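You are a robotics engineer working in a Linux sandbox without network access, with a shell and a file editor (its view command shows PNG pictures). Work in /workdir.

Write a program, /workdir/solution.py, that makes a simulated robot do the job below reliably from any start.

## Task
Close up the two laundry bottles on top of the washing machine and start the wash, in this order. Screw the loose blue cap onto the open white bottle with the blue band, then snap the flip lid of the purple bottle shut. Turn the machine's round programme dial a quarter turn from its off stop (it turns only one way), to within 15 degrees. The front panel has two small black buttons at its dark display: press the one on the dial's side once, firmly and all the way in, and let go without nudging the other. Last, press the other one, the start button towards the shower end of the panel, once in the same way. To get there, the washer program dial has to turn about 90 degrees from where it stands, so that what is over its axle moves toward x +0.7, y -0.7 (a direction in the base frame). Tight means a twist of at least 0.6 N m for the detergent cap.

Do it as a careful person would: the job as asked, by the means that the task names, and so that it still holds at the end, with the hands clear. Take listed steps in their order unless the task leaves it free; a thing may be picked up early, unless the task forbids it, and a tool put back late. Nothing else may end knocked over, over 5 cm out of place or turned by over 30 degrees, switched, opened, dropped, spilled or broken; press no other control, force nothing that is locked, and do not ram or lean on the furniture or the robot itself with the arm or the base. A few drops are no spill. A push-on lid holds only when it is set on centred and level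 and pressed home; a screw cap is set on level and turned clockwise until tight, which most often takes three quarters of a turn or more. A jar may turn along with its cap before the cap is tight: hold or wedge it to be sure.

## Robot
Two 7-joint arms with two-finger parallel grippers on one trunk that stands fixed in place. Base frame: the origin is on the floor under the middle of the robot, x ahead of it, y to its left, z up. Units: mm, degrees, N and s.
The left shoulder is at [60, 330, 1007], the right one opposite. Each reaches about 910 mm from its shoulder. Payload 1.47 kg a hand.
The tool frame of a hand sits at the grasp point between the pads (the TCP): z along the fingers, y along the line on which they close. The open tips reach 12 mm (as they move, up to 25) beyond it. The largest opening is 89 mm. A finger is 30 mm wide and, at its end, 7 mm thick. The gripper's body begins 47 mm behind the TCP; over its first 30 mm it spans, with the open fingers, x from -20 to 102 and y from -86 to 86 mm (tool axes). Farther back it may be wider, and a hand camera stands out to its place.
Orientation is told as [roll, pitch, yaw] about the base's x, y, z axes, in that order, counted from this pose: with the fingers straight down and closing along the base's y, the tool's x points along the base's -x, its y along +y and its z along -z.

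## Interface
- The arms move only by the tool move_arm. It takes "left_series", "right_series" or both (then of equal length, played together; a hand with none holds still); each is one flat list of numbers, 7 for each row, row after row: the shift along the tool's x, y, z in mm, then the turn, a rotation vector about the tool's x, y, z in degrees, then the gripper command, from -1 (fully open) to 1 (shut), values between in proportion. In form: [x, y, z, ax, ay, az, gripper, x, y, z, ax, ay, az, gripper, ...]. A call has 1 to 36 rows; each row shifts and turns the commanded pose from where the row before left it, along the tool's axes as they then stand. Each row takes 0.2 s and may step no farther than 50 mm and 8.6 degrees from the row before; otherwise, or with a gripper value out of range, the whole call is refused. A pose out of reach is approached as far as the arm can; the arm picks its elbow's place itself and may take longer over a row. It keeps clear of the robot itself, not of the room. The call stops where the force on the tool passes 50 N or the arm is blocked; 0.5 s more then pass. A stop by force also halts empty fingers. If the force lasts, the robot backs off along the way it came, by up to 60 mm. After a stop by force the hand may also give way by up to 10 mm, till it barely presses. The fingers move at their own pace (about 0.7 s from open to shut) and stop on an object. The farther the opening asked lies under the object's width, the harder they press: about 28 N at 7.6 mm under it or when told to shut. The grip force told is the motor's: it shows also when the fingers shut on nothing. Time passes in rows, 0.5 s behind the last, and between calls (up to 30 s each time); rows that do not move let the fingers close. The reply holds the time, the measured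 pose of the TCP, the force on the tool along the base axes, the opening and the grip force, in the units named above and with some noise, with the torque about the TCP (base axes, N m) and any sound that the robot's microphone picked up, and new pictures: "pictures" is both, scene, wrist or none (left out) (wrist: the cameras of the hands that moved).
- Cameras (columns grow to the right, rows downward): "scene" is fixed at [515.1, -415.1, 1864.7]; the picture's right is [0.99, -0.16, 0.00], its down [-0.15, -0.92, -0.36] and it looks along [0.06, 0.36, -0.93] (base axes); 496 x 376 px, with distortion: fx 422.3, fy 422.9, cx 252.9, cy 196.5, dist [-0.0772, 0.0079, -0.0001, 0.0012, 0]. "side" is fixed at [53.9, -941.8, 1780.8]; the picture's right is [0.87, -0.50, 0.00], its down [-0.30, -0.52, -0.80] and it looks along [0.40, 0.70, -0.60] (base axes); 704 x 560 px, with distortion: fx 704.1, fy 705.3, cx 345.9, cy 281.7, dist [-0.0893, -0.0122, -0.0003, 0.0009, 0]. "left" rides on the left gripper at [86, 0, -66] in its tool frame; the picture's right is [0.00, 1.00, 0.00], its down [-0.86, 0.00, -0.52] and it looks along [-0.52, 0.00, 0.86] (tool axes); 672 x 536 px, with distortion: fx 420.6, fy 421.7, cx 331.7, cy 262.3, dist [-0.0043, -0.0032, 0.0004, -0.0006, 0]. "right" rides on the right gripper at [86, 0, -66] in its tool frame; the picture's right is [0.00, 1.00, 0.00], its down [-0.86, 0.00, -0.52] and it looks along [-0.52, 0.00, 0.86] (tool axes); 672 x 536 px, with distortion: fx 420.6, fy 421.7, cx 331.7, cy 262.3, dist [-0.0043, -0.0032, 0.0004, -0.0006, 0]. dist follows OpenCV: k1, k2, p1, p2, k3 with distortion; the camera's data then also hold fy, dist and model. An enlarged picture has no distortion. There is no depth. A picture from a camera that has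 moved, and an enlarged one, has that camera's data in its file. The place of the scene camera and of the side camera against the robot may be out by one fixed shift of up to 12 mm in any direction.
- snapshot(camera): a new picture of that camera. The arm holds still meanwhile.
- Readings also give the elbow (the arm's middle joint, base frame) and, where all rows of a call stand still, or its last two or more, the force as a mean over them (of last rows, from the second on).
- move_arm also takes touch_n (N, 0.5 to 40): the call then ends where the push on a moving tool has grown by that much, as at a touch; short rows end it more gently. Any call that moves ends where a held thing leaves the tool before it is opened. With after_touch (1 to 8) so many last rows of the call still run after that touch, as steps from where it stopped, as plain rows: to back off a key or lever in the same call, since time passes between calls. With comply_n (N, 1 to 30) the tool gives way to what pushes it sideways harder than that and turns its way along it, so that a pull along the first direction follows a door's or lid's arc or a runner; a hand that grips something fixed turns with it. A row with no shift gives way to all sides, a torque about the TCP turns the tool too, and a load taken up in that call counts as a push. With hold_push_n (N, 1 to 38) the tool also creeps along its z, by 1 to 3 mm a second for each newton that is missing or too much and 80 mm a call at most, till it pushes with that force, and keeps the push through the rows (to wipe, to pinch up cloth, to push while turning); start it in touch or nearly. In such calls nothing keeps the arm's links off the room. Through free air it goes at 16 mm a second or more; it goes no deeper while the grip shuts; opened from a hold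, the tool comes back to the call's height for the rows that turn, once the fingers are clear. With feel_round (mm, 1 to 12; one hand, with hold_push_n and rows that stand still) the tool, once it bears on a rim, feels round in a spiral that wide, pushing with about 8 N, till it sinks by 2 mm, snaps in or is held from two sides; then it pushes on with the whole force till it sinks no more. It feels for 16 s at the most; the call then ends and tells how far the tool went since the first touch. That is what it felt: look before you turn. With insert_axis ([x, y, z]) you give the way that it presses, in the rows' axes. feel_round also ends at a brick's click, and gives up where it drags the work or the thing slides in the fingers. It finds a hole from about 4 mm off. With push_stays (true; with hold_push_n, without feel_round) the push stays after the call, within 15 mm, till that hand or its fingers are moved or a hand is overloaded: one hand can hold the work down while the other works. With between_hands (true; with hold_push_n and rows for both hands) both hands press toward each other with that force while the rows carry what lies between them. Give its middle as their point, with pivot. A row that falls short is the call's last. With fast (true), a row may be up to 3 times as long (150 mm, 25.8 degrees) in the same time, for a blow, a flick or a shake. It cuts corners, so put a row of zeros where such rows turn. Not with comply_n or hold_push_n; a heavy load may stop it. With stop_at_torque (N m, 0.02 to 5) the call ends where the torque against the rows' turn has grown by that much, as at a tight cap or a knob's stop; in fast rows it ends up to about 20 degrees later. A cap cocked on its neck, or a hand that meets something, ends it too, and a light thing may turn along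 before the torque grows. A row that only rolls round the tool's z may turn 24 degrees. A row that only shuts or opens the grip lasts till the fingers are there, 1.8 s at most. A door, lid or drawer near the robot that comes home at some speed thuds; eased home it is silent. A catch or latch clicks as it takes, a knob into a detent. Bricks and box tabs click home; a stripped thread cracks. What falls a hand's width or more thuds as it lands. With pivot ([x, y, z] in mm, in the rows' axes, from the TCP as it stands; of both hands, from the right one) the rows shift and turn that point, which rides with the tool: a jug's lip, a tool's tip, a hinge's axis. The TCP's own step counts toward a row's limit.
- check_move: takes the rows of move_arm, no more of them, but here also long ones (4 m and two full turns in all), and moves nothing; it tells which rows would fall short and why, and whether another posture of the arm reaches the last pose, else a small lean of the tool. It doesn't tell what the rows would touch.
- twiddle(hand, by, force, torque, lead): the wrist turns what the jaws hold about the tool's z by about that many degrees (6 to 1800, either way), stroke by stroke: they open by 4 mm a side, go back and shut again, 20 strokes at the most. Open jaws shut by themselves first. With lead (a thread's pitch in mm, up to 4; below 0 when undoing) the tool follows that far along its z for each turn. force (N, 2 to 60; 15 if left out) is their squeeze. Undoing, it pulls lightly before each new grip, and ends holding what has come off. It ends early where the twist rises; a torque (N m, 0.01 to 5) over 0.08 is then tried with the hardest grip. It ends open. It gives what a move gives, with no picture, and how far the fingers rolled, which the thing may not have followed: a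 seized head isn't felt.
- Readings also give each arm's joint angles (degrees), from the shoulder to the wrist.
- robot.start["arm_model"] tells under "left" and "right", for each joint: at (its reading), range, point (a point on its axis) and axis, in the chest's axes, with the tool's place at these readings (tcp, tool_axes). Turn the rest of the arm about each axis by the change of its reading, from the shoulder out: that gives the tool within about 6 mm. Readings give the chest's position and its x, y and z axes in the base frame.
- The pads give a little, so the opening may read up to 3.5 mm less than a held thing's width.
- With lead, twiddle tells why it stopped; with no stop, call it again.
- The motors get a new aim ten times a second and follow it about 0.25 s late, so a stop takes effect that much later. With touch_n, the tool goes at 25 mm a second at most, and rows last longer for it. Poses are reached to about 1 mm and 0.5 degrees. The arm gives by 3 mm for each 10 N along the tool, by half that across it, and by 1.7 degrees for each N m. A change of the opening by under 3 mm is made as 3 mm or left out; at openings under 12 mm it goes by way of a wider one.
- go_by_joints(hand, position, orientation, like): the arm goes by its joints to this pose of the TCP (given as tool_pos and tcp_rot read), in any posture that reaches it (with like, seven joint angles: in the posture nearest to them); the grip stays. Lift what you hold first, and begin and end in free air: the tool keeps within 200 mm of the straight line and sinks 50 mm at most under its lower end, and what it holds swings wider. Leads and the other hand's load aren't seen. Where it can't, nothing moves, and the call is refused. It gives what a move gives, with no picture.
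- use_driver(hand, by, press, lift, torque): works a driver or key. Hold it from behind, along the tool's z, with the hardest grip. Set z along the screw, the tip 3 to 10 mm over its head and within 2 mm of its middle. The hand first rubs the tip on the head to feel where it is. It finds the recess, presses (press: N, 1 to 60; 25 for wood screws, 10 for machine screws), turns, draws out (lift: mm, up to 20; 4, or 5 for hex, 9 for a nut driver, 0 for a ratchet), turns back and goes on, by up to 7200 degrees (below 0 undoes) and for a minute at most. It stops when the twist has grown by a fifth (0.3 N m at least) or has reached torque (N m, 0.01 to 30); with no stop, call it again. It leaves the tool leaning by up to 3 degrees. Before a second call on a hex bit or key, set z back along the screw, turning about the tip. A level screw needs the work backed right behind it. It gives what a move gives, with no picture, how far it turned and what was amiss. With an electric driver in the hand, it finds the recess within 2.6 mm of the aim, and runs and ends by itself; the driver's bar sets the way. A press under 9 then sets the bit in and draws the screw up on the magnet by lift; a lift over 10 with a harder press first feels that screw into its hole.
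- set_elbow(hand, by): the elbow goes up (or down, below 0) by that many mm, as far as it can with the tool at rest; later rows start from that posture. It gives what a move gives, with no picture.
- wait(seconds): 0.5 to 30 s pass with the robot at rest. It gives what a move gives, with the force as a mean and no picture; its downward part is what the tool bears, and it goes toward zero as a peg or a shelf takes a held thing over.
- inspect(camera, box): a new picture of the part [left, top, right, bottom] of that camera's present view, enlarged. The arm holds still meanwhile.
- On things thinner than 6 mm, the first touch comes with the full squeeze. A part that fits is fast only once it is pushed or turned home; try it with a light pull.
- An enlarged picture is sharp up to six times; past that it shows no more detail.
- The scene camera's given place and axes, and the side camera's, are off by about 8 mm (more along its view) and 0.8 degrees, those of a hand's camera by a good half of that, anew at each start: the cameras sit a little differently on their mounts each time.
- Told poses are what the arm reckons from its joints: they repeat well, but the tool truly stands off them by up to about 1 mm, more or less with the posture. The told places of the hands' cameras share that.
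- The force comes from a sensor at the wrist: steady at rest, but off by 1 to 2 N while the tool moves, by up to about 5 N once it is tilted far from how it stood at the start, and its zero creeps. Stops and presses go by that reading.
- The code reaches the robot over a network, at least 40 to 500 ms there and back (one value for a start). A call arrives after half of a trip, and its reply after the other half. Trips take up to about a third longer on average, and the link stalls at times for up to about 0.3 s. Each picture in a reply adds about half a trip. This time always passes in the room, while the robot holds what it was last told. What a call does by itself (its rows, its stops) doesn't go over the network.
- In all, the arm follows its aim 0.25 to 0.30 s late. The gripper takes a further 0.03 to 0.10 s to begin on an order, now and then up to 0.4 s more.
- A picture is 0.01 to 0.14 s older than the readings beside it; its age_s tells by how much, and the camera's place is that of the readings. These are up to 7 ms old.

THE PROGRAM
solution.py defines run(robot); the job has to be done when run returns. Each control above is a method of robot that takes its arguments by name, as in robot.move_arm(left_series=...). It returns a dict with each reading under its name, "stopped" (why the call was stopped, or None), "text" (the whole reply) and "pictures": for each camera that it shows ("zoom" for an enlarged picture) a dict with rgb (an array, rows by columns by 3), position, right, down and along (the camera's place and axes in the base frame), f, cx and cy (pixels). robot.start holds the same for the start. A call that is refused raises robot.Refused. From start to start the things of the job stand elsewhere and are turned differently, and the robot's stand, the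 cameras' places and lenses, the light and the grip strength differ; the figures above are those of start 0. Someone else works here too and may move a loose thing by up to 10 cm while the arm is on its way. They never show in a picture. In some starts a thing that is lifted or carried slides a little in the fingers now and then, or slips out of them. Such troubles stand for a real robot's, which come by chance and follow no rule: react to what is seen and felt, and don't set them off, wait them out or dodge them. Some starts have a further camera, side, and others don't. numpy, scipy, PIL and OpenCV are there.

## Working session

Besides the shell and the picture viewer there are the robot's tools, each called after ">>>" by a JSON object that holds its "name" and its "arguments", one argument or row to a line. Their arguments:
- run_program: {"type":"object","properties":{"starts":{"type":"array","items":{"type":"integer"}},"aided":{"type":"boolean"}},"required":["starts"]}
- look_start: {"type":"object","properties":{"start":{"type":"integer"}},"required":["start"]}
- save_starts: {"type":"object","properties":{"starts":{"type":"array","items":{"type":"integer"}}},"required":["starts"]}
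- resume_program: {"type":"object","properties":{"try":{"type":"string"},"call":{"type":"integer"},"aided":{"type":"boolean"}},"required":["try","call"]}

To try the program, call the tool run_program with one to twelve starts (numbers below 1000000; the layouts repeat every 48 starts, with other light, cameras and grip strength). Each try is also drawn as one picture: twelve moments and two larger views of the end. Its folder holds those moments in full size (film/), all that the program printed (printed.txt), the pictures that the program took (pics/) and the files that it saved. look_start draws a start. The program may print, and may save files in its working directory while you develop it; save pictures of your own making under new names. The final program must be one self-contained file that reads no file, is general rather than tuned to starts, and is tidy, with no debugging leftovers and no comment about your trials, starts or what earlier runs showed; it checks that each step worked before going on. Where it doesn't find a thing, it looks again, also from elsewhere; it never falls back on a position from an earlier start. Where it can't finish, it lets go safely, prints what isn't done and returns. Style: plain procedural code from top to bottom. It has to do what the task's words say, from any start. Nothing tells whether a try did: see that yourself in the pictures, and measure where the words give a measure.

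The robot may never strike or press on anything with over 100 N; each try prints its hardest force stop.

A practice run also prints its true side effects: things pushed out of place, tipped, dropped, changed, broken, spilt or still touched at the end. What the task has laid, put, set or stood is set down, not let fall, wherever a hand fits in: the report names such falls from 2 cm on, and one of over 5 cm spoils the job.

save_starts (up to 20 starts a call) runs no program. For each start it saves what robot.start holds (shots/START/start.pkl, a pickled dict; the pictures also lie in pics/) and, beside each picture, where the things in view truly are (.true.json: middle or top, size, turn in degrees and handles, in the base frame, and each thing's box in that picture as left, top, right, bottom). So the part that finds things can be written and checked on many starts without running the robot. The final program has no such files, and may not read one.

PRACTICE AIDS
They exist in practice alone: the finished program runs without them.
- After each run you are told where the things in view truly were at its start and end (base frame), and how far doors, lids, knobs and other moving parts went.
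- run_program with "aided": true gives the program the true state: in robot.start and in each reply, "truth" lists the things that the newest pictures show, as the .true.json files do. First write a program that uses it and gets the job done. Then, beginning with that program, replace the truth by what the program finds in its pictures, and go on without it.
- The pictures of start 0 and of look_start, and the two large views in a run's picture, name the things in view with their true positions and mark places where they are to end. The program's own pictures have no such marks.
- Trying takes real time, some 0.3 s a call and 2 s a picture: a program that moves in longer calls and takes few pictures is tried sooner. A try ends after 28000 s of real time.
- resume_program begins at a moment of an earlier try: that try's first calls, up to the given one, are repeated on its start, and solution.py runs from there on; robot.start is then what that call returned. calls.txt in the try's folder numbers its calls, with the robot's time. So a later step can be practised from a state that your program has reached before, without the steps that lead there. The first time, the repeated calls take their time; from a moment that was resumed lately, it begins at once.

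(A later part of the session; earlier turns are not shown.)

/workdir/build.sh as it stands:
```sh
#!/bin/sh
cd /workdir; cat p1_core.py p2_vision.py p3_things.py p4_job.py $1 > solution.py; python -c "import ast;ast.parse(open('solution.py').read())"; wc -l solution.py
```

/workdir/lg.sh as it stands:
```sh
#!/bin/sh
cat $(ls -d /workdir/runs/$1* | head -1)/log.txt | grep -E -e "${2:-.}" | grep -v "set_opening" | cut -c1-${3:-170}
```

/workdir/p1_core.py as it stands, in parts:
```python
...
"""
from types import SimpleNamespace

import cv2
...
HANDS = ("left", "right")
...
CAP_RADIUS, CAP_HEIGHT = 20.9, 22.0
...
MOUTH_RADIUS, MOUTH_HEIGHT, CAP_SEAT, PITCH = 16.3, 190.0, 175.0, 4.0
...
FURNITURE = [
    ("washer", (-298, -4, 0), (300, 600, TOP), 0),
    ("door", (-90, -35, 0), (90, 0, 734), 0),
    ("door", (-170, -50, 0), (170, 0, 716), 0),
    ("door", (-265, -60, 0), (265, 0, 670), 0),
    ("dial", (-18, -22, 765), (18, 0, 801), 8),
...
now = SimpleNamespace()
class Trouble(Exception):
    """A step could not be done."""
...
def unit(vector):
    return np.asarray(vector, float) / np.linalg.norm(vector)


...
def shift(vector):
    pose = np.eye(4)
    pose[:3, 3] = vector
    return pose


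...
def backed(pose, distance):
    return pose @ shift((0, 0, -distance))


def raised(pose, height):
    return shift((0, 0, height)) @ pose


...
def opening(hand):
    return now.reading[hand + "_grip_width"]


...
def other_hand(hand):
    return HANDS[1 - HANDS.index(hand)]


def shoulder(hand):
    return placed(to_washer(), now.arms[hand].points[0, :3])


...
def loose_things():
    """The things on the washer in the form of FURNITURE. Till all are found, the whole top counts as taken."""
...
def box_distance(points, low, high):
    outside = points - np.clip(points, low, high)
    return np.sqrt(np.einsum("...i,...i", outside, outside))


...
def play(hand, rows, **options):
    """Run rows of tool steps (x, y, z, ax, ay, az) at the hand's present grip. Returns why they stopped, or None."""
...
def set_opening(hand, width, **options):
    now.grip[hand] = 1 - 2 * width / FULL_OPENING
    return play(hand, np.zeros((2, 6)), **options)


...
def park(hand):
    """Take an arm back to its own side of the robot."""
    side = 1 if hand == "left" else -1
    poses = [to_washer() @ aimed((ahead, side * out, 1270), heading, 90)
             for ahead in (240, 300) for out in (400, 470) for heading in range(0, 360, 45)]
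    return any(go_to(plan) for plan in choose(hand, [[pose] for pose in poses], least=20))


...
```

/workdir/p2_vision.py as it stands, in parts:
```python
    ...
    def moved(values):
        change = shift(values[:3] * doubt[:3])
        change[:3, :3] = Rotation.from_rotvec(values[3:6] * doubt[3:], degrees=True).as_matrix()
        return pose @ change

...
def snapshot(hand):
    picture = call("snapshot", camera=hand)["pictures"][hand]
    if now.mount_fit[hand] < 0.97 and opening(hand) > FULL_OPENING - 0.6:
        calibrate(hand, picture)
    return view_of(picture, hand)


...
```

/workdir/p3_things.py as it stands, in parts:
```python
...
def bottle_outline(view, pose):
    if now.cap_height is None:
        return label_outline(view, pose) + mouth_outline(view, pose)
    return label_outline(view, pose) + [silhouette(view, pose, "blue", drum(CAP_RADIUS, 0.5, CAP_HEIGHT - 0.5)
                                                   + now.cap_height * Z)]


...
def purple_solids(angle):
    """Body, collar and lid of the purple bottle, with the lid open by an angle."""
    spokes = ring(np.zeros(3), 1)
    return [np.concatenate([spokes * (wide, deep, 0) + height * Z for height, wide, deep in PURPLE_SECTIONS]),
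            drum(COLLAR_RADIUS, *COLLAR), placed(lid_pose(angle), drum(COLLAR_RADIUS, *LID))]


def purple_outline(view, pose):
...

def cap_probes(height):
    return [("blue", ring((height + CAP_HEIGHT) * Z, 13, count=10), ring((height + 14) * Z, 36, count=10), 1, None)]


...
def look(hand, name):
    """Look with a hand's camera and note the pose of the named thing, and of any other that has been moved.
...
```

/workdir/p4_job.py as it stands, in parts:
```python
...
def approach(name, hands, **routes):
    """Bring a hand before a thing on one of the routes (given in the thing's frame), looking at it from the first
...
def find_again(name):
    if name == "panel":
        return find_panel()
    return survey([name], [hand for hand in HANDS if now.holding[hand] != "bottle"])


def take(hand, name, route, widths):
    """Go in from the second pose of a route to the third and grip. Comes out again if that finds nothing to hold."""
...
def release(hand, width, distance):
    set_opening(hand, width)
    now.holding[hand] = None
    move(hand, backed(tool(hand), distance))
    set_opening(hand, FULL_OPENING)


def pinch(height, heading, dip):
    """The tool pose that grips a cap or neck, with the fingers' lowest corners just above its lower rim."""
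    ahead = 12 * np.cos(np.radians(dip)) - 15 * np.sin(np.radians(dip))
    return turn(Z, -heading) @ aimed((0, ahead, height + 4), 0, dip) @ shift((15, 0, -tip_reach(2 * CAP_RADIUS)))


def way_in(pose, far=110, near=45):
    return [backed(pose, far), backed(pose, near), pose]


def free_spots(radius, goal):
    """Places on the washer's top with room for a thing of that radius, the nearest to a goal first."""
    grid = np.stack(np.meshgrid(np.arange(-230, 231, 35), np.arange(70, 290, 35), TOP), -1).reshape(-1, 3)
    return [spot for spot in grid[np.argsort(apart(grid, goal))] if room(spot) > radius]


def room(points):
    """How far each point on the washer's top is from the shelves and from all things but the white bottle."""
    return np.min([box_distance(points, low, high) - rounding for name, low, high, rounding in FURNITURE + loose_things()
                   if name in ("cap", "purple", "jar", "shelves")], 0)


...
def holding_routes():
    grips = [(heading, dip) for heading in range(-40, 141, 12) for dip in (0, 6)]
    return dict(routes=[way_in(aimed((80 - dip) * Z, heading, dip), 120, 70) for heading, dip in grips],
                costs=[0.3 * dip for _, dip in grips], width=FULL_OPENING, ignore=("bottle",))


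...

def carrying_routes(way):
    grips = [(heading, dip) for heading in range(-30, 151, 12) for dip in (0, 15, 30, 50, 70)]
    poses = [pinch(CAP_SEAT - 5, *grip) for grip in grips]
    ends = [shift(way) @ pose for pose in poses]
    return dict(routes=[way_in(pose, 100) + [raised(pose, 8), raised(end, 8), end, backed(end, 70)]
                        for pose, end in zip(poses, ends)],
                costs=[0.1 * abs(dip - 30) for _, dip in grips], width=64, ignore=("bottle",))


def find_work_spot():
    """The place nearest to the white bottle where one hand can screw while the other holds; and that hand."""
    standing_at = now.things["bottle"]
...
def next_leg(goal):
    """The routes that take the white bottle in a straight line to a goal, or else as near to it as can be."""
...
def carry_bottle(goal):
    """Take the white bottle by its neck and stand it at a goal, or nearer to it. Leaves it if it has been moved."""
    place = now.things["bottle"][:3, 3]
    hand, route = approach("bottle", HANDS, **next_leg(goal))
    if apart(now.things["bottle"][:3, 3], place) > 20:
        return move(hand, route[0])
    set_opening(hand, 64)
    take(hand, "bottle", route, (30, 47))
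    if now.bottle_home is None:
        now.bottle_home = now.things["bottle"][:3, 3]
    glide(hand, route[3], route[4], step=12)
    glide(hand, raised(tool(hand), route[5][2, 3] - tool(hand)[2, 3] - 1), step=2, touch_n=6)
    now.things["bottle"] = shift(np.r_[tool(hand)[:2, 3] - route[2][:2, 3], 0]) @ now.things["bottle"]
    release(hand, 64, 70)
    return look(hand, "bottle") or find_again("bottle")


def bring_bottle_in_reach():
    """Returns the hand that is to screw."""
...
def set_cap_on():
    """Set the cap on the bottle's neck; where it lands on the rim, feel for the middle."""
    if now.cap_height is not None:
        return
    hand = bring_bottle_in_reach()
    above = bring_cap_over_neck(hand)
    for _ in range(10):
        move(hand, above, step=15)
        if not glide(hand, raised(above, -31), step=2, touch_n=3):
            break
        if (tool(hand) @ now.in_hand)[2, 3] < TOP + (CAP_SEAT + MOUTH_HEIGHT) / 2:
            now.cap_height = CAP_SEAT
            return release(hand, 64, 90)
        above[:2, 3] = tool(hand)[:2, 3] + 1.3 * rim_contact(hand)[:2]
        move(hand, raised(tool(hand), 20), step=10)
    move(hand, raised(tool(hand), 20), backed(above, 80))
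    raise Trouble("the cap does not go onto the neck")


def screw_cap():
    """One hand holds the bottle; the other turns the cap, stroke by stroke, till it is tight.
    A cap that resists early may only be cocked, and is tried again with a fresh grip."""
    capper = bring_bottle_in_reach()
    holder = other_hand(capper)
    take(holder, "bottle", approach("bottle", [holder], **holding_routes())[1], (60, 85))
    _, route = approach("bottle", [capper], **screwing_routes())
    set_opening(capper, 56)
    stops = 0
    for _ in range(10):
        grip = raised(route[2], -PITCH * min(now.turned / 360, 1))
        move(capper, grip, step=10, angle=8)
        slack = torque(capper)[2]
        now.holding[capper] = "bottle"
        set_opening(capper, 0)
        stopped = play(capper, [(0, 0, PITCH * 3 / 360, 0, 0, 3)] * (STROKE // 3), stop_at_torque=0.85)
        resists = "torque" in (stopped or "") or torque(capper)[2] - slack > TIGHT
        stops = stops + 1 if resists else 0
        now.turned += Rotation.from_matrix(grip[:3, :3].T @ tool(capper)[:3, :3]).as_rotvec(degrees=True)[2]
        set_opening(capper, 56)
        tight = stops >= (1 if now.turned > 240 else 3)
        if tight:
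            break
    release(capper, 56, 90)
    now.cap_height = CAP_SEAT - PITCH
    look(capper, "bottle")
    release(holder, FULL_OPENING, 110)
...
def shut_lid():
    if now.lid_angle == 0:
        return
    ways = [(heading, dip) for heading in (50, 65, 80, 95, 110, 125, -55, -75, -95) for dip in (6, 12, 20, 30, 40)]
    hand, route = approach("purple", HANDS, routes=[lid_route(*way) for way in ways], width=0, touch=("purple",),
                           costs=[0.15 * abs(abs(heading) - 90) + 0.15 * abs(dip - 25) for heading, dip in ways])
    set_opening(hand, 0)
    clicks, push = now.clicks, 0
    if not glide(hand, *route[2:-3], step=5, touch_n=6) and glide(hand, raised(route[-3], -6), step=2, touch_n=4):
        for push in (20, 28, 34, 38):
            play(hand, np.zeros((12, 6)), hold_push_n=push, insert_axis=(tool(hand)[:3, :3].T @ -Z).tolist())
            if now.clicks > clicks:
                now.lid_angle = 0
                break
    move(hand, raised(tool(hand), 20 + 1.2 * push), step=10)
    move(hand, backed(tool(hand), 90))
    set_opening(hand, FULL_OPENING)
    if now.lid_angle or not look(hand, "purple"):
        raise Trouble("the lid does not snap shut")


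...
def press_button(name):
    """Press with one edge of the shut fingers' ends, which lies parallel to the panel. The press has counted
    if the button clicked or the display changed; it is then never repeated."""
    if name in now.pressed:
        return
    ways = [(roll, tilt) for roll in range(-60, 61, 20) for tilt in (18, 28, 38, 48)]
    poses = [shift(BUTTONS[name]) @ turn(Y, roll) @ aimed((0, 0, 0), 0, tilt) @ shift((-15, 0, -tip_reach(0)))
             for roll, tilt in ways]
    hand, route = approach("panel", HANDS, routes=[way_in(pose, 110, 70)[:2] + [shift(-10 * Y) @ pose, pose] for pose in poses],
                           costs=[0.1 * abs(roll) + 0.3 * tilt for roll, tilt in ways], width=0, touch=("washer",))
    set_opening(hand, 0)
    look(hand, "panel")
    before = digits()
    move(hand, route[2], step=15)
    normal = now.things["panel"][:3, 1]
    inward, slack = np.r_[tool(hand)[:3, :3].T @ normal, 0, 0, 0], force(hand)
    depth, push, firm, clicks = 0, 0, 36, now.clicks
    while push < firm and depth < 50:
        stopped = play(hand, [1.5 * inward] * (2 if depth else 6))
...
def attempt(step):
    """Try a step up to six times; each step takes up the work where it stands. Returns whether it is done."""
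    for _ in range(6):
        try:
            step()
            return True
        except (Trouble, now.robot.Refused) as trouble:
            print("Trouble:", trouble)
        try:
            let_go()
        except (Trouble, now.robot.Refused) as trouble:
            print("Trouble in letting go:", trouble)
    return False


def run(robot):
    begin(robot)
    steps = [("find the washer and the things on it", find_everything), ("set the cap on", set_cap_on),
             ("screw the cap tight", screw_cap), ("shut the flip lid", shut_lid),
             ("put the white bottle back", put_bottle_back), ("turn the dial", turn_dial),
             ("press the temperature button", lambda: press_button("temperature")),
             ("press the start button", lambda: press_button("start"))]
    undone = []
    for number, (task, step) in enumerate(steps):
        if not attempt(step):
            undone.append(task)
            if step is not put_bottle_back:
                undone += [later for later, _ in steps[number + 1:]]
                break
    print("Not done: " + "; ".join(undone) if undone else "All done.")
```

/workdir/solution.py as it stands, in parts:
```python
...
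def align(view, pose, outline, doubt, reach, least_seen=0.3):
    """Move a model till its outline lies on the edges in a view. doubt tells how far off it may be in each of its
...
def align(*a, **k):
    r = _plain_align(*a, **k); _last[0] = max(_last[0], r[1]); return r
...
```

```bash
cd /workdir && ./lg.sh 026_start2 "SLIP|TRUE|Trouble|hollow|in hand|rim|screw_cap" 190 | head -60; echo ------; ./lg.sh 026_start6 "SLIP|TRUE|Trouble|hollow|in hand|rim|screw_cap" 190 | head -60
```

```text
in hand 0.73 [ 1.5 -0.3 -2.6] tilt -2.2 rows [285.8 445.1]
#11 SLIP  stopped in row 5 (left hand): the held thing left the tool; the commanded pose is now the measured one
   TRUE cap[-42. 101. 861.][-139.0, 0]
Trouble: the cap has slipped out of the fingers
hollow False
in hand 0.77 [ 1.1 -0.2 -2.1] tilt -1.1 rows [284.8 444.6]
   TRUE cap[-41. 102. 921.][-139.0, 1]
   TRUE cap[-244.  191. 1161.][-124.0, 0]
   TRUE cap[-238.  194. 1141.][-124.0, 0]
in hand 0.83 [0.7 0.3 0.4] tilt -1.8 rows [284.4 445.2]
   TRUE cap[-239.  194. 1062.][-124.0, 0]
   TRUE cap[-237.  193. 1036.][-124.0, 0]
#49 t89 screw_cap/approach  r p[-295.4  154.7  931.4] F[-2.3  0.9  0.3] Tz-0.25 w88.9  
#51 t94 screw_cap/take {'touch_n': 6} r p[-237.5  193.1  923.9] F[-2.5  1.   0.3] Tz-0.29 w88.9  
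#62 t111 screw_cap/approach  l p[-239.4  192.6 1097.4] F[-0.1 -0.1 -0.1] Tz0.00 w88.9  
#65 t116 attempt/screw_cap  l p[-238.9  192.8 1053.1] F[-0.2 -0.1 -0.2] Tz-0.01 w55.9  
#67 t125 attempt/screw_cap {'stop_at_torque': 0.85} l p[-239.3  193.3 1051.6] F[ 0.1  0.1 -0.9] Tz0.01 w42.2  
   TRUE cap[-239.  193. 1036.][147.0, 0]
#69 t131 attempt/screw_cap  l p[-238.4  192.4 1051. ] F[-0.1 -0.1 -0.4] Tz-0.01 w55.9  
#71 t140 attempt/screw_cap {'stop_at_torque': 0.85} l p[-239.5  193.1 1050.1] F[-0.2  1.9 -0.1] Tz0.03 w42.9  
   TRUE cap[-238.  193. 1034.][57.0, 0]
#73 t145 attempt/screw_cap  l p[-239.   192.2 1051.5] F[ 0.3  0.3 -0.3] Tz-0.01 w55.9  
#75 t153 attempt/screw_cap {'stop_at_torque': 0.85} l p[-239.1  193.3 1050.9] F[-1.   2.6  0. ] Tz0.04 w42.2  
   TRUE cap[-238.  193. 1033.][-33.0, 0]
#77 t158 attempt/screw_cap  l p[-239.   192.9 1049.9] F[ 0.2 -0.1 -0.5] Tz-0.02 w55.9  
#79 t169 attempt/screw_cap {'stop_at_torque': 0.85} l p[-238.5  192.7 1049.4] F[ 1.3  1.4 -0.8] Tz0.56 w42.6  
   TRUE cap[-238.  193. 1032.][-113.0, 0]
#81 t174 attempt/screw_cap  l p[-239.2  192.7 1048.1] F[ 0.4 -0.1 -0.2] Tz-0.01 w56.2  
#83 t179 attempt/screw_cap {'stop_at_torque': 0.85} l p[-238.6  192.2 1048.6] F[-0.2 -0.1  0.2] Tz-0.31 w42.2  STOP stopped in row 8 (left hand): the torque grew by the amount asked; the com
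   TRUE cap[-237.  193. 1032.][-116.0, 0]
#86 t184 screw_cap/release  l p[-238.7  192.2 1138.2] F[ 0.1 -0.1  0.2] Tz-0.01 w56.2  
#90 t189 screw_cap/release  r p[-329.   134.6  936.1] F[-2.2  0.9  0.4] Tz-0.24 w88.9  
   TRUE wool wash flip lid[ 102.  171. 1093.][18.2]
   TRUE wool wash flip lid[ 102.  170. 1089.][5.3]
   TRUE wool wash flip lid[ 103.  169. 1087.][-0.0]
   TRUE program dial[  1. -18. 785.][0.1]
   TRUE program dial[  1. -18. 785.][89.7]
   TRUE program dial[  1. -18. 785.][89.8]
   TRUE temperature button[136.  -1. 760.][2.2]
   TRUE temperature button[137.  -0. 760.][2.8]
   TRUE temperature button[137.  -0. 760.][2.9]
   TRUE temperature button[137.  -3. 760.][-0.0]
   TRUE start button[249.  -3. 760.][0.4]
   TRUE start button[250.  -0. 760.][2.8]
   TRUE start button[250.  -0. 760.][2.9]
   TRUE start button[250.  -3. 760.][-0.0]
------
   TRUE bottle[-227.  145.  953.][130.0, 0]
   TRUE bottle[-227.  145.  945.][130.0, 0]
in hand 0.72 [ 1.2 -0.3 -1.7] tilt -1.7 rows [307.2 479.7]
#33 SLIP  stopped in row 5 (left hand): the held thing left the tool; the commanded pose is now the measured one
   TRUE cap[-31. 114. 861.][-139.0, 0]
Trouble: the cap has slipped out of the fingers
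hollow False
in hand 0.92 [ 0.8 -0.2 -1.8] tilt -1.8 rows [309.2 486.6]
   TRUE cap[-31. 114. 921.][-139.0, 0]
   TRUE cap[-228.  174. 1157.][-166.0, 0]
   TRUE cap[-227.  169. 1138.][-166.0, 0]
in hand 0.98 [-0.7 -0.   0.8] tilt 3.0 rows [309.3 487.2]
   TRUE cap[-227.  145. 1062.][-166.0, 1]
   TRUE bottle[-227.  147.  945.][130.0, 0] cap[-227.  147. 1036.][-166.0, 0]
#61 t130 screw_cap/approach  r p[-183.    93.8  932. ] F[-0.5  1.3  1.1] Tz0.07 w88.8  
#63 t135 screw_cap/take {'touch_n': 6} r p[-228.4  147.5  923.5] F[-0.5  1.3  1.2] Tz0.09 w88.8  
#67 t143 screw_cap/approach  l p[-227.8  146.9 1097.6] F[ 0.1 -0.1  0. ] Tz0.00 w88.8  
#70 t148 attempt/screw_cap  l p[-227.6  147.9 1052. ] F[ 0.1 -0.1  0. ] Tz0.00 w55.5  
#72 t157 attempt/screw_cap {'stop_at_torque': 0.85} l p[-227.8  148.3 1051.8] F[ 0.9 -0.1 -0.9] Tz0.02 w42.8  
   TRUE cap[-228.  148. 1036.][104.0, 0]
#74 t163 attempt/screw_cap  l p[-227.8  148.3 1051.6] F[ 0.1 -0.1 -0.1] Tz-0.01 w55.5  
#76 t173 attempt/screw_cap {'stop_at_torque': 0.85} l p[-227.7  148.4 1051.1] F[ 0.4 -0.2  0.1] Tz0.03 w42.8  
   TRUE cap[-227.  148. 1034.][14.0, 0]
#78 t178 attempt/screw_cap  l p[-227.5  147.9 1050.2] F[ 0.1 -0.1 -0.1] Tz-0.02 w55.5  
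#80 t188 attempt/screw_cap {'stop_at_torque': 0.85} l p[-227.5  147.8 1050. ] F[ 0.4 -0.   0. ] Tz0.04 w42.8  
   TRUE cap[-227.  148. 1034.][-76.0, 0]
#82 t194 attempt/screw_cap  l p[-227.8  147.3 1049.1] F[0.  0.  0.2] Tz-0.01 w55.5  
#84 t203 attempt/screw_cap {'stop_at_torque': 0.85} l p[-227.2  147.2 1048.6] F[0.  0.1 0.1] Tz-0.08 w42.0  STOP stopped in row 30 (left hand): the torque grew by the amount asked; the comma
   TRUE cap[-227.  148. 1032.][-157.0, 0]
#87 t208 screw_cap/release  l p[-227.5  147.3 1138.1] F[ 0.3 -0.1 -0.1] Tz-0.01 w56.0  
#91 t213 screw_cap/release  r p[-160.4   61.8  935.8] F[-0.8  1.4  0.9] Tz0.05 w88.8  
   TRUE wool wash flip lid[ 100.  172. 1093.][18.7]
   TRUE wool wash flip lid[ 100.  171. 1089.][5.3]
   TRUE wool wash flip lid[ 101.  170. 1087.][-0.0]
   TRUE bottle[-165.  228.  952.][128.0, 1] cap[-164.  229. 1039.][-158.0, 1]
   TRUE bottle[-164.  229.  945.][128.0, 1] cap[-165.  229. 1033.][-158.0, 1]
   TRUE bottle[-164.  227.  945.][128.0, 0] cap[-164.  227. 1032.][-158.0, 0]
   TRUE program dial[  1. -19. 784.][90.2]
   TRUE program dial[  1. -19. 784.][90.3]
   TRUE temperature button[136.  -4. 759.][0.8]
   TRUE temperature button[136.  -2. 759.][2.8]
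   TRUE temperature button[136.  -2. 759.][2.9]
   TRUE temperature button[136.  -5. 759.][-0.0]
   TRUE start button[249.  -5. 759.][0.7]
   TRUE start button[250.  -3. 759.][2.8]
   TRUE start button[250.  -6. 759.][-0.0]
```

View /workdir/runs/026_start6/film.png

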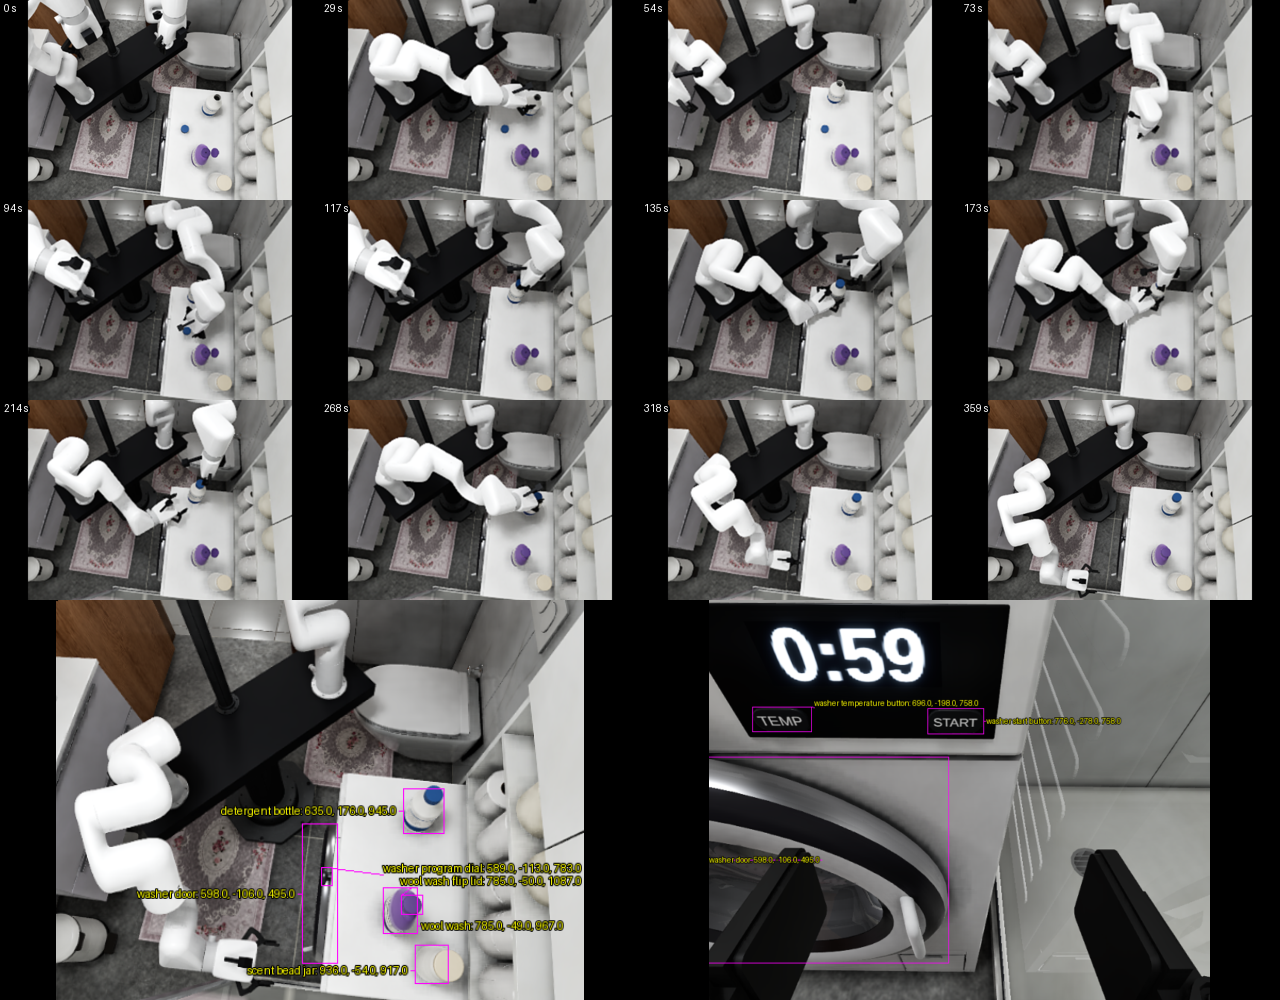

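```bash
cd /workdir && mkdir -p bak3 && cp p1_core.py p2_vision.py p3_things.py p4_job.py bak3/ && python - <<'EOF'
s = open('p4_job.py').read()
def rep(a, b):
    global s
    assert s.count(a) == 1, a
    s = s.replace(a, b)

rep('''    return np.min([box_distance(points, low, high) - rounding for name, low, high, rounding in FURNITURE + loose_things()
                   if name in ("cap", "purple", "jar", "shelves")], 0)
''', '''    boxes = [box for name, *box in FURNITURE + loose_things() if name in ("cap", "purple", "jar", "shelves")]
    return np.min([box_distance(points, low, high) - rounding for low, high, rounding in boxes], 0)
''')

rep('''def carrying_routes(way):
    grips = [(heading, dip) for heading in range(-30, 151, 12) for dip in (0, 15, 30, 50, 70)]
    poses = [pinch(CAP_SEAT - 5, *grip) for grip in grips]
    ends = [shift(way) @ pose for pose in poses]
    return dict(routes=[way_in(pose, 100) + [raised(pose, 8), raised(end, 8), end, backed(end, 70)]
                        for pose, end in zip(poses, ends)],
                costs=[0.1 * abs(dip - 30) for _, dip in grips], width=64, ignore=("bottle",))
''', '''def carrying_routes(way):
    """The bottle is carried by its neck, but by its body while the cap lies loose on the neck."""
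    grips = [(heading, dip) for heading in range(-30, 151, 12) for dip in (0, 15, 30, 50, 70)]
    by_neck = dict(routes=[way_in(pinch(CAP_SEAT - 5, *grip), 100) for grip in grips],
                   costs=[0.1 * abs(dip - 30) for _, dip in grips], width=64, ignore=("bottle",))
    ways = holding_routes() if now.cap_height == CAP_SEAT else by_neck
    for route in ways["routes"]:
        end = shift(way) @ route[2]
        route += [raised(route[2], 8), raised(end, 8), end, backed(end, 70)]
    return ways
''')

rep('''    """Take the white bottle by its neck and stand it at a goal, or nearer to it. Leaves it if it has been moved."""
    place = now.things["bottle"][:3, 3]
    hand, route = approach("bottle", HANDS, **next_leg(goal))
''', '''    """Stand the white bottle at a goal, or nearer to it. Leaves it alone if it has been moved meanwhile."""
    place, leg = now.things["bottle"][:3, 3], next_leg(goal)
    hand, route = approach("bottle", HANDS, **leg)
''')
rep('''    set_opening(hand, 64)
    take(hand, "bottle", route, (30, 47))
''', '''    set_opening(hand, leg["width"])
    take(hand, "bottle", route, (60, 85) if now.cap_height == CAP_SEAT else (30, 47))
''')
rep('''    release(hand, 64, 70)
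    return look(hand, "bottle") or find_again("bottle")
''', '''    release(hand, leg["width"], 70)
    return look(hand, "bottle") or find_again("bottle")
''')

rep('''    hand, route = approach("panel", HANDS, routes=[way_in(pose, 110, 70)[:2] + [shift(-10 * Y) @ pose, pose] for pose in poses],
                           costs=[0.1 * abs(roll) + 0.3 * tilt for roll, tilt in ways], width=0, touch=("washer",))
''', '''    routes = [[backed(pose, 110), backed(pose, 70), shift(-10 * Y) @ pose, pose] for pose in poses]
    hand, route = approach("panel", HANDS, routes=routes, width=0, touch=("washer",),
                           costs=[0.1 * abs(roll) + 0.3 * tilt for roll, tilt in ways])
''')

rep('''    if now.lid_angle or not look(hand, "purple"):
        raise Trouble("the lid does not snap shut")
''', '''    if now.lid_angle:
        now.lid_angle = open_lid_angle(snapshot(hand))
        raise Trouble("the lid does not snap shut")
    if not look(hand, "purple"):
        find_again("purple")
''')
open('p4_job.py', 'w').write(s)
EOF
grep -n "purple_outline\|lid_angle" p1_core.py p2_vision.py p3_things.py p4_job.py
```

```text
p1_core.py:273:    lid = placed(lid_pose(now.lid_angle), LID[0] * Z)
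p1_core.py:509:    now.washer, now.things, now.cap_height, now.lid_angle = np.eye(4), {}, None, LID_OPEN
p3_things.py:66:def purple_outline(view, pose):
p3_things.py:67:    body, collar, lid = purple_solids(now.lid_angle)
p3_things.py:96:    body, collar, lid = purple_solids(now.lid_angle)
p3_things.py:125:              "purple": (purple_outline, purple_probes(), range(0, 360, 30))}
p4_job.py:349:    if now.lid_angle == 0:
p4_job.py:360:                now.lid_angle = 0
p4_job.py:365:    if now.lid_angle:
p4_job.py:366:        now.lid_angle = open_lid_angle(snapshot(hand))
```

```bash
cd /workdir && python - <<'EOF'
s = open('p3_things.py').read()
def rep(a, b):
    global s
    assert s.count(a) == 1, a
    s = s.replace(a, b)
rep('''def purple_outline(view, pose):
    body, collar, lid = purple_solids(now.lid_angle)
''', '''def purple_outline(view, pose, angle=None):
    body, collar, lid = purple_solids(now.lid_angle if angle is None else angle)
''')
rep('''def cap_probes(height):''', '''def open_lid_angle(view):
    """How far the purple bottle's lid stands open."""
    fits = {angle: align(view, now.things["purple"], partial(purple_outline, angle=angle), (10, 10, 1, 0, 0, 5), 10)[1]
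            for angle in range(10, 151, 10)}
    return max(fits, key=fits.get)


def cap_probes(height):''')
open('p3_things.py', 'w').write(s)
s = open('p1_core.py').read()
rep('from types import SimpleNamespace\n', 'from functools import partial\nfrom types import SimpleNamespace\n')
open('p1_core.py', 'w').write(s)
EOF
./build.sh; awk 'length > 120 {print FILENAME": "FNR}' solution.py; cat off.py; cat exp_drop.py; ./lg.sh 026_start6 "purple|shut_lid" 170
```

```text
1479 solution.py
# offline harness
import time, sys
from dev import load, frame
import glob,pickle
for _f in sorted(glob.glob('/workdir/p[0-9]*.py')): exec(compile(open(_f).read(),_f,'exec'))
np.set_printoptions(precision=1,suppress=True,linewidth=170)
def setup(s):
    d,th=load(s); begin(SimpleNamespace(start=d)); now.reading=dict(d); now.washer=frame(th)
    now.things={'bottle':shift(np.r_[placed(to_washer(),th['detergent bottle']['centre'])[:2],850]),'cap':shift([-46.7,96.2,850.]),'purple':shift([93.3,166,850.])}
    return d,th
def put(hand,q,width=None):
    P=now.washer@tool_poses(hand,q)[0]@turn(Y,180)
    now.reading[hand+'_joint angles']=list(q); now.reading[hand+'_tool_pos']=list(P[:3,3]); now.reading[hand+'_tcp_rot']=list(Rotation.from_matrix(P[:3,:3]).as_euler('xyz',degrees=True))
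    if width is not None: now.reading[hand+'_grip_width']=width
def why(hand,q,width=None,touch=(),ignore=(),n=4):
    centres,radii,links=body_spheres(hand,np.atleast_2d(q),opening(hand) if width is None else width); c=centres[0]; out=[]
    for name,low,high,r in FURNITURE+loose_things():
        if name in ignore: continue
        g=box_distance(c,low,high)-r-radii; g[links==0]=999
        if name in touch: g[:PAD_SPHERES]=999
        out.append((round(g.min(),1),name,int(g.argmin()),int(links[g.argmin()])))
    for k,(low,high,r) in enumerate(TRUNK):
        g=box_distance(placed(now.washer,c),low,high)-r-10-radii; g[links==0]=999; out.append((round(g.min(),1),'trunk%d'%k,int(g.argmin()),int(links[g.argmin()])))
    o=other_hand(hand); oc,orr,_=body_spheres(o,joints(o)[None],opening(o)); g=sphere_gaps(c,radii,oc[0],orr)-15; out.append((round(g.min(),1),'other',int(g.min(1).argmin()),int(links[g.min(1).argmin()])))
    hand_end=(links==6)&(np.arange(len(links))>=PAD_SPHERES//2)
    for k,(far,near,spare) in enumerate(((links>=4,links<=1,10),(links==6,(links==2)|(links==3),5),(hand_end&(radii<30),links==4,-10))):
        out.append((round(sphere_gaps(c[far],radii[far],c[near],radii[near]).min()-spare,1),'self%d'%k))
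    return [tuple(float(x) if isinstance(x,np.floating) else x for x in o) for o in sorted(out,key=lambda o:o[0])[:n]]
from dev import grid
from mont import mont
def orth(v,o,a,b,na,nb,step,every=20):
    A,B=np.meshgrid(np.arange(na)*step,np.arange(nb)*step)
    P=np.array(o,float)+A[...,None]*np.array(a,float)+B[...,None]*np.array(b,float)
    uv=project(v,np.eye(4),P).astype(np.float32); im=cv2.remap(v.rgb,uv[...,0],uv[...,1],cv2.INTER_CUBIC)
    i=int(np.abs(a).argmax()); j=int(np.abs(b).argmax())
    return grid(im,o[i],o[j],a[i],b[j],step,every)
def snap(run,n):
    r=pickle.load(open(sorted(glob.glob(f'/workdir/runs/{run}*'))[0]+f'/s{n:03d}.pkl','rb')); return r

_vo=view_of
def view_of(p,hand=None):
    v=_vo(p,hand); v.rgb=p['rgb']; return v
def yaw(P): return np.degrees(np.arctan2(P[1,0],P[0,0]))

def restore(run,n,s=None):
    """state of a logged snapshot"""
    folder=sorted(glob.glob(f'/workdir/runs/{run}*'))[0]; r=snap(run,n)
    d=pickle.load(open(folder+'/start.pkl','rb')) if os.path.exists(folder+'/start.pkl') else load(int(folder.split('start')[-1]))[0]
    begin(SimpleNamespace(start=d))
    if 'mounts' in r: now.mounts=r['mounts']
    now.reading=r; now.washer=r['washer']; now.things={k:p for k,p in r['things'].items() if np.shape(p)==(4,4)}; now.cap_height=r.get('cap_height'); now.lid_angle=r.get('lid_angle',120)
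    now.holding=r.get('holding',now.holding); cam=list(r['pictures'])[0]; return view_of(r['pictures'][cam],cam)
import os
def overlay(v,pose,outline,scale=2,crop=True,pad=25):
    im=cv2.resize(np.ascontiguousarray(v.rgb[...,::-1]),None,fx=scale,fy=scale,interpolation=cv2.INTER_CUBIC); allp=[]
    for ch,pts,n in outline(v,pose):
        if not len(pts): continue
        pts,n,px,ok=find_edges(v,pose,ch,pts,n,2.5); pr=project(v,pose,pts); allp+=list(pr)
        for p,q,o in zip(pr,px,ok):
            good=o and np.linalg.norm(p-q)<1.6
            cv2.circle(im,tuple(np.round((p+.5)*scale-.5).astype(int).tolist()),1,(0,255,0) if good else (0,0,255),-1)
    if crop and allp:
        a=np.array(allp); lo=np.maximum(a.min(0)-pad,0)*scale; hi=(a.max(0)+pad)*scale; im=im[int(lo[1]):int(hi[1]),int(lo[0]):int(hi[0])]
    return im
# dev only: lay the cap on its side or upside down once, then see whether it gets onto the bottle
_pick = pick_cap; _done = [False]; _routes = cap_routes
def cap_routes():
    if _done[0] or MODE() == "flip": return _routes()
    poses = [turn(Z, h) @ pinch(0, 90, 35) for h in range(0, 360, 20)]
    return dict(routes=[way_in(pose) + [raised(pose, 60)] for pose in poses], width=64, touch=("cap", "washer"))
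def MODE():
    import os
    s = int(os.getcwd().split("start")[-1].split("/")[0]) if "start" in os.getcwd() else None
    return "side"
def pick_cap(capper):
    hand = _pick(capper)
    if not _done[0]:
        _done[0] = True
        rng = np.random.default_rng(int(now.robot.start["pictures"]["scene"]["rgb"].sum() % 1000))
        mode = MODE()
        print("MODE", mode)
        if mode == "flip":
            hand = hand_over(hand); put_cap_down(hand)
        else:
            b = now.things["bottle"][:3, 3]
            spots = [s for s in free_spots(50, (b + np.array([-47, 96, 850])) / 2) if apart(s, b) > 100][:14]
            poses = [shift(s + Z) @ turn(Z, a) @ on_side() @ turn(Z, 180) @ np.linalg.inv(now.in_hand) for s in spots for a in range(0, 360, 30)]
            plan = enter(choose(hand, [[raised(p, 50), p] for p in poses], rng.uniform(0, 60, len(poses)), width=64, touch=("washer",)))
            glide(hand, plan.route[1], step=5, touch_n=3); release(hand, 64, 60)
        now.things.pop("cap", None); now.cap_fell = True
        raise Trouble("DEV drop")
    return hand
def screw_cap(): raise SystemExit
_r2 = _plain_run
def _plain_run(robot):
    try: _r2(robot)
    except SystemExit: print("All done (set on)")
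   see#2 purple 0.97 [ 96.  165.2 850. ] yaw-2.3
   see#94 purple 0.97 [101.  170.6 850. ] yaw0.1 err[ 0.6 -0.4]
#95 t222 shut_lid/approach  l p[  41.1  224.  1151.1] F[-0.2 -2.   0.8] Tz0.26 w88.8  
   see#96 purple 0.97 [100.8 170.9 850. ] yaw-0.3 err[ 0.4 -0.2]
#98 t232 attempt/shut_lid {'touch_n': 6} l p[  87.1  153.6 1127.6] F[-0.4 -2.   0.6] Tz0.26 w0.0  
#99 t235 attempt/shut_lid {'touch_n': 4} l p[  86.9  154.2 1118.4] F[ 0.1 -1.2  2.3] Tz0.25 w0.0  STOP stopped in row 9 (left hand): the force on the tool changed by as m
#100 t238 attempt/shut_lid {'hold_push_n': 20} l p[  85.8  152.9 1114.4] F[-2.6 -3.1 19.8] Tz0.27 w0.0 click 
#101 t240 attempt/shut_lid  l p[  88.1  153.7 1134.8] F[-0.4 -2.   0.7] Tz0.25 w0.0  
#102 t242 attempt/shut_lid  l p[  12.   141.3 1179.4] F[-0.3 -2.1  0.7] Tz0.26 w0.0  
   see#104 purple 0.98 [ 99.8 170.6 850. ] yaw-1.1 err[-0.6 -0.4]
   see#132 purple 0.55 none
```

```bash
cd /workdir && python - <<'EOF'
s = open('p4_job.py').read()
def rep(a, b):
    global s
    assert s.count(a) == 1, a
    s = s.replace(a, b)
rep('''    """Set the cap on the bottle's neck; where it lands on the rim, feel for the middle."""
    if now.cap_height is not None:
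        return
''', '''    """Set the cap on the bottle's neck; where it lands on the rim, feel for the middle."""
''')
rep('''            now.cap_height = CAP_SEAT
            return release(hand, 64, 90)
''', '''            now.cap_height, now.turned = CAP_SEAT, 0.0
            return release(hand, 64, 90)
''')
rep('''    capper = bring_bottle_in_reach()
    holder = other_hand(capper)
''', '''    if now.cap_height is None:
        set_cap_on()
    capper = bring_bottle_in_reach()
    holder = other_hand(capper)
''')
rep('''        set_opening(capper, 0)
        stopped = play(''', '''        set_opening(capper, 0)
        if opening(capper) < 2 * CAP_RADIUS - 4:
            now.cap_height, now.cap_fell = None, True
            raise Trouble("the cap is not on the neck")
        stopped = play(''')
rep('''    steps = [("find the washer and the things on it", find_everything), ("set the cap on", set_cap_on),
             ("screw the cap tight", screw_cap), ("shut the flip lid", shut_lid),
             ("put the white bottle back", put_bottle_back), ("turn the dial", turn_dial),
             ("press the temperature button", lambda: press_button("temperature")),
''', '''    steps = [("find the washer and the things on it", find_everything), ("screw the cap on", screw_cap),
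             ("shut the flip lid", shut_lid), ("put the white bottle back", put_bottle_back),
             ("turn the dial", turn_dial), ("press the temperature button", lambda: press_button("temperature")),
''')
rep('''Try a step up to six times;''', '''Try a step up to eight times;''')
rep('''    for _ in range(6):
        try:
            step()''', '''    for _ in range(8):
        try:
            step()''')
open('p4_job.py', 'w').write(s)
EOF
cat > exp_move.py <<'EOF'
# dev only: the robot itself displaces the bottle with the loose cap and forgets it; beliefs are shifted; the lid is first left ajar
_rng = [None]
def _off(size=95):
    a = _rng[0].uniform(0, 2 * np.pi); return size * np.array([np.cos(a), np.sin(a), 0])
_fe = find_everything
def find_everything():
    _fe()
    _rng[0] = np.random.default_rng(int(now.robot.start["pictures"]["scene"]["rgb"].sum() % 1000))
    for name in ("cap", "purple"):
        d = _off(_rng[0].uniform(40, 95)); now.things[name] = shift(d) @ now.things[name]; print("DEV belief", name, d)
_sco, _once = set_cap_on, [True, True]
def set_cap_on():
    _sco()
    if _once[0]:
        _once[0] = False
        was, home = now.things["bottle"], now.bottle_home
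        far = was[:3, 3] + 95 * unit(was[:3, 3] * (1, 1, 0) - shoulder("left") * (1, 1, 0))
        goal = free_spots(55, far)[0]
        print("DEV carry", was[:3, 3], goal)
        carry_bottle(goal)
        print("DEV carried", now.things["bottle"][:3, 3])
        for h in HANDS: park(h)
        now.bottle_home = home if home is not None else was[:3, 3]
        now.things["bottle"] = was
_lr = lid_route
_gl = glide
def glide(hand, *w, **o):
    if _once[1] and o.get("step") == 5 and o.get("touch_n") == 6:
        _once[1] = False; k = int(_rng[0].integers(3, 8)); print("DEV lid", k)
        _gl(hand, *w[:k], **o); return "dev"
    return _gl(hand, *w, **o)
_ola = open_lid_angle
def open_lid_angle(view):
    a = _ola(view); print("lid angle", a); return a
def turn_dial(): raise SystemExit
_r2 = _plain_run
def _plain_run(robot):
    try: _r2(robot)
    except SystemExit: print("All done (bottles)")
EOF
cat dbg.py exp_move.py > /tmp/d.py; ./build.sh /tmp/d.py
```

```text
1613 solution.py
```

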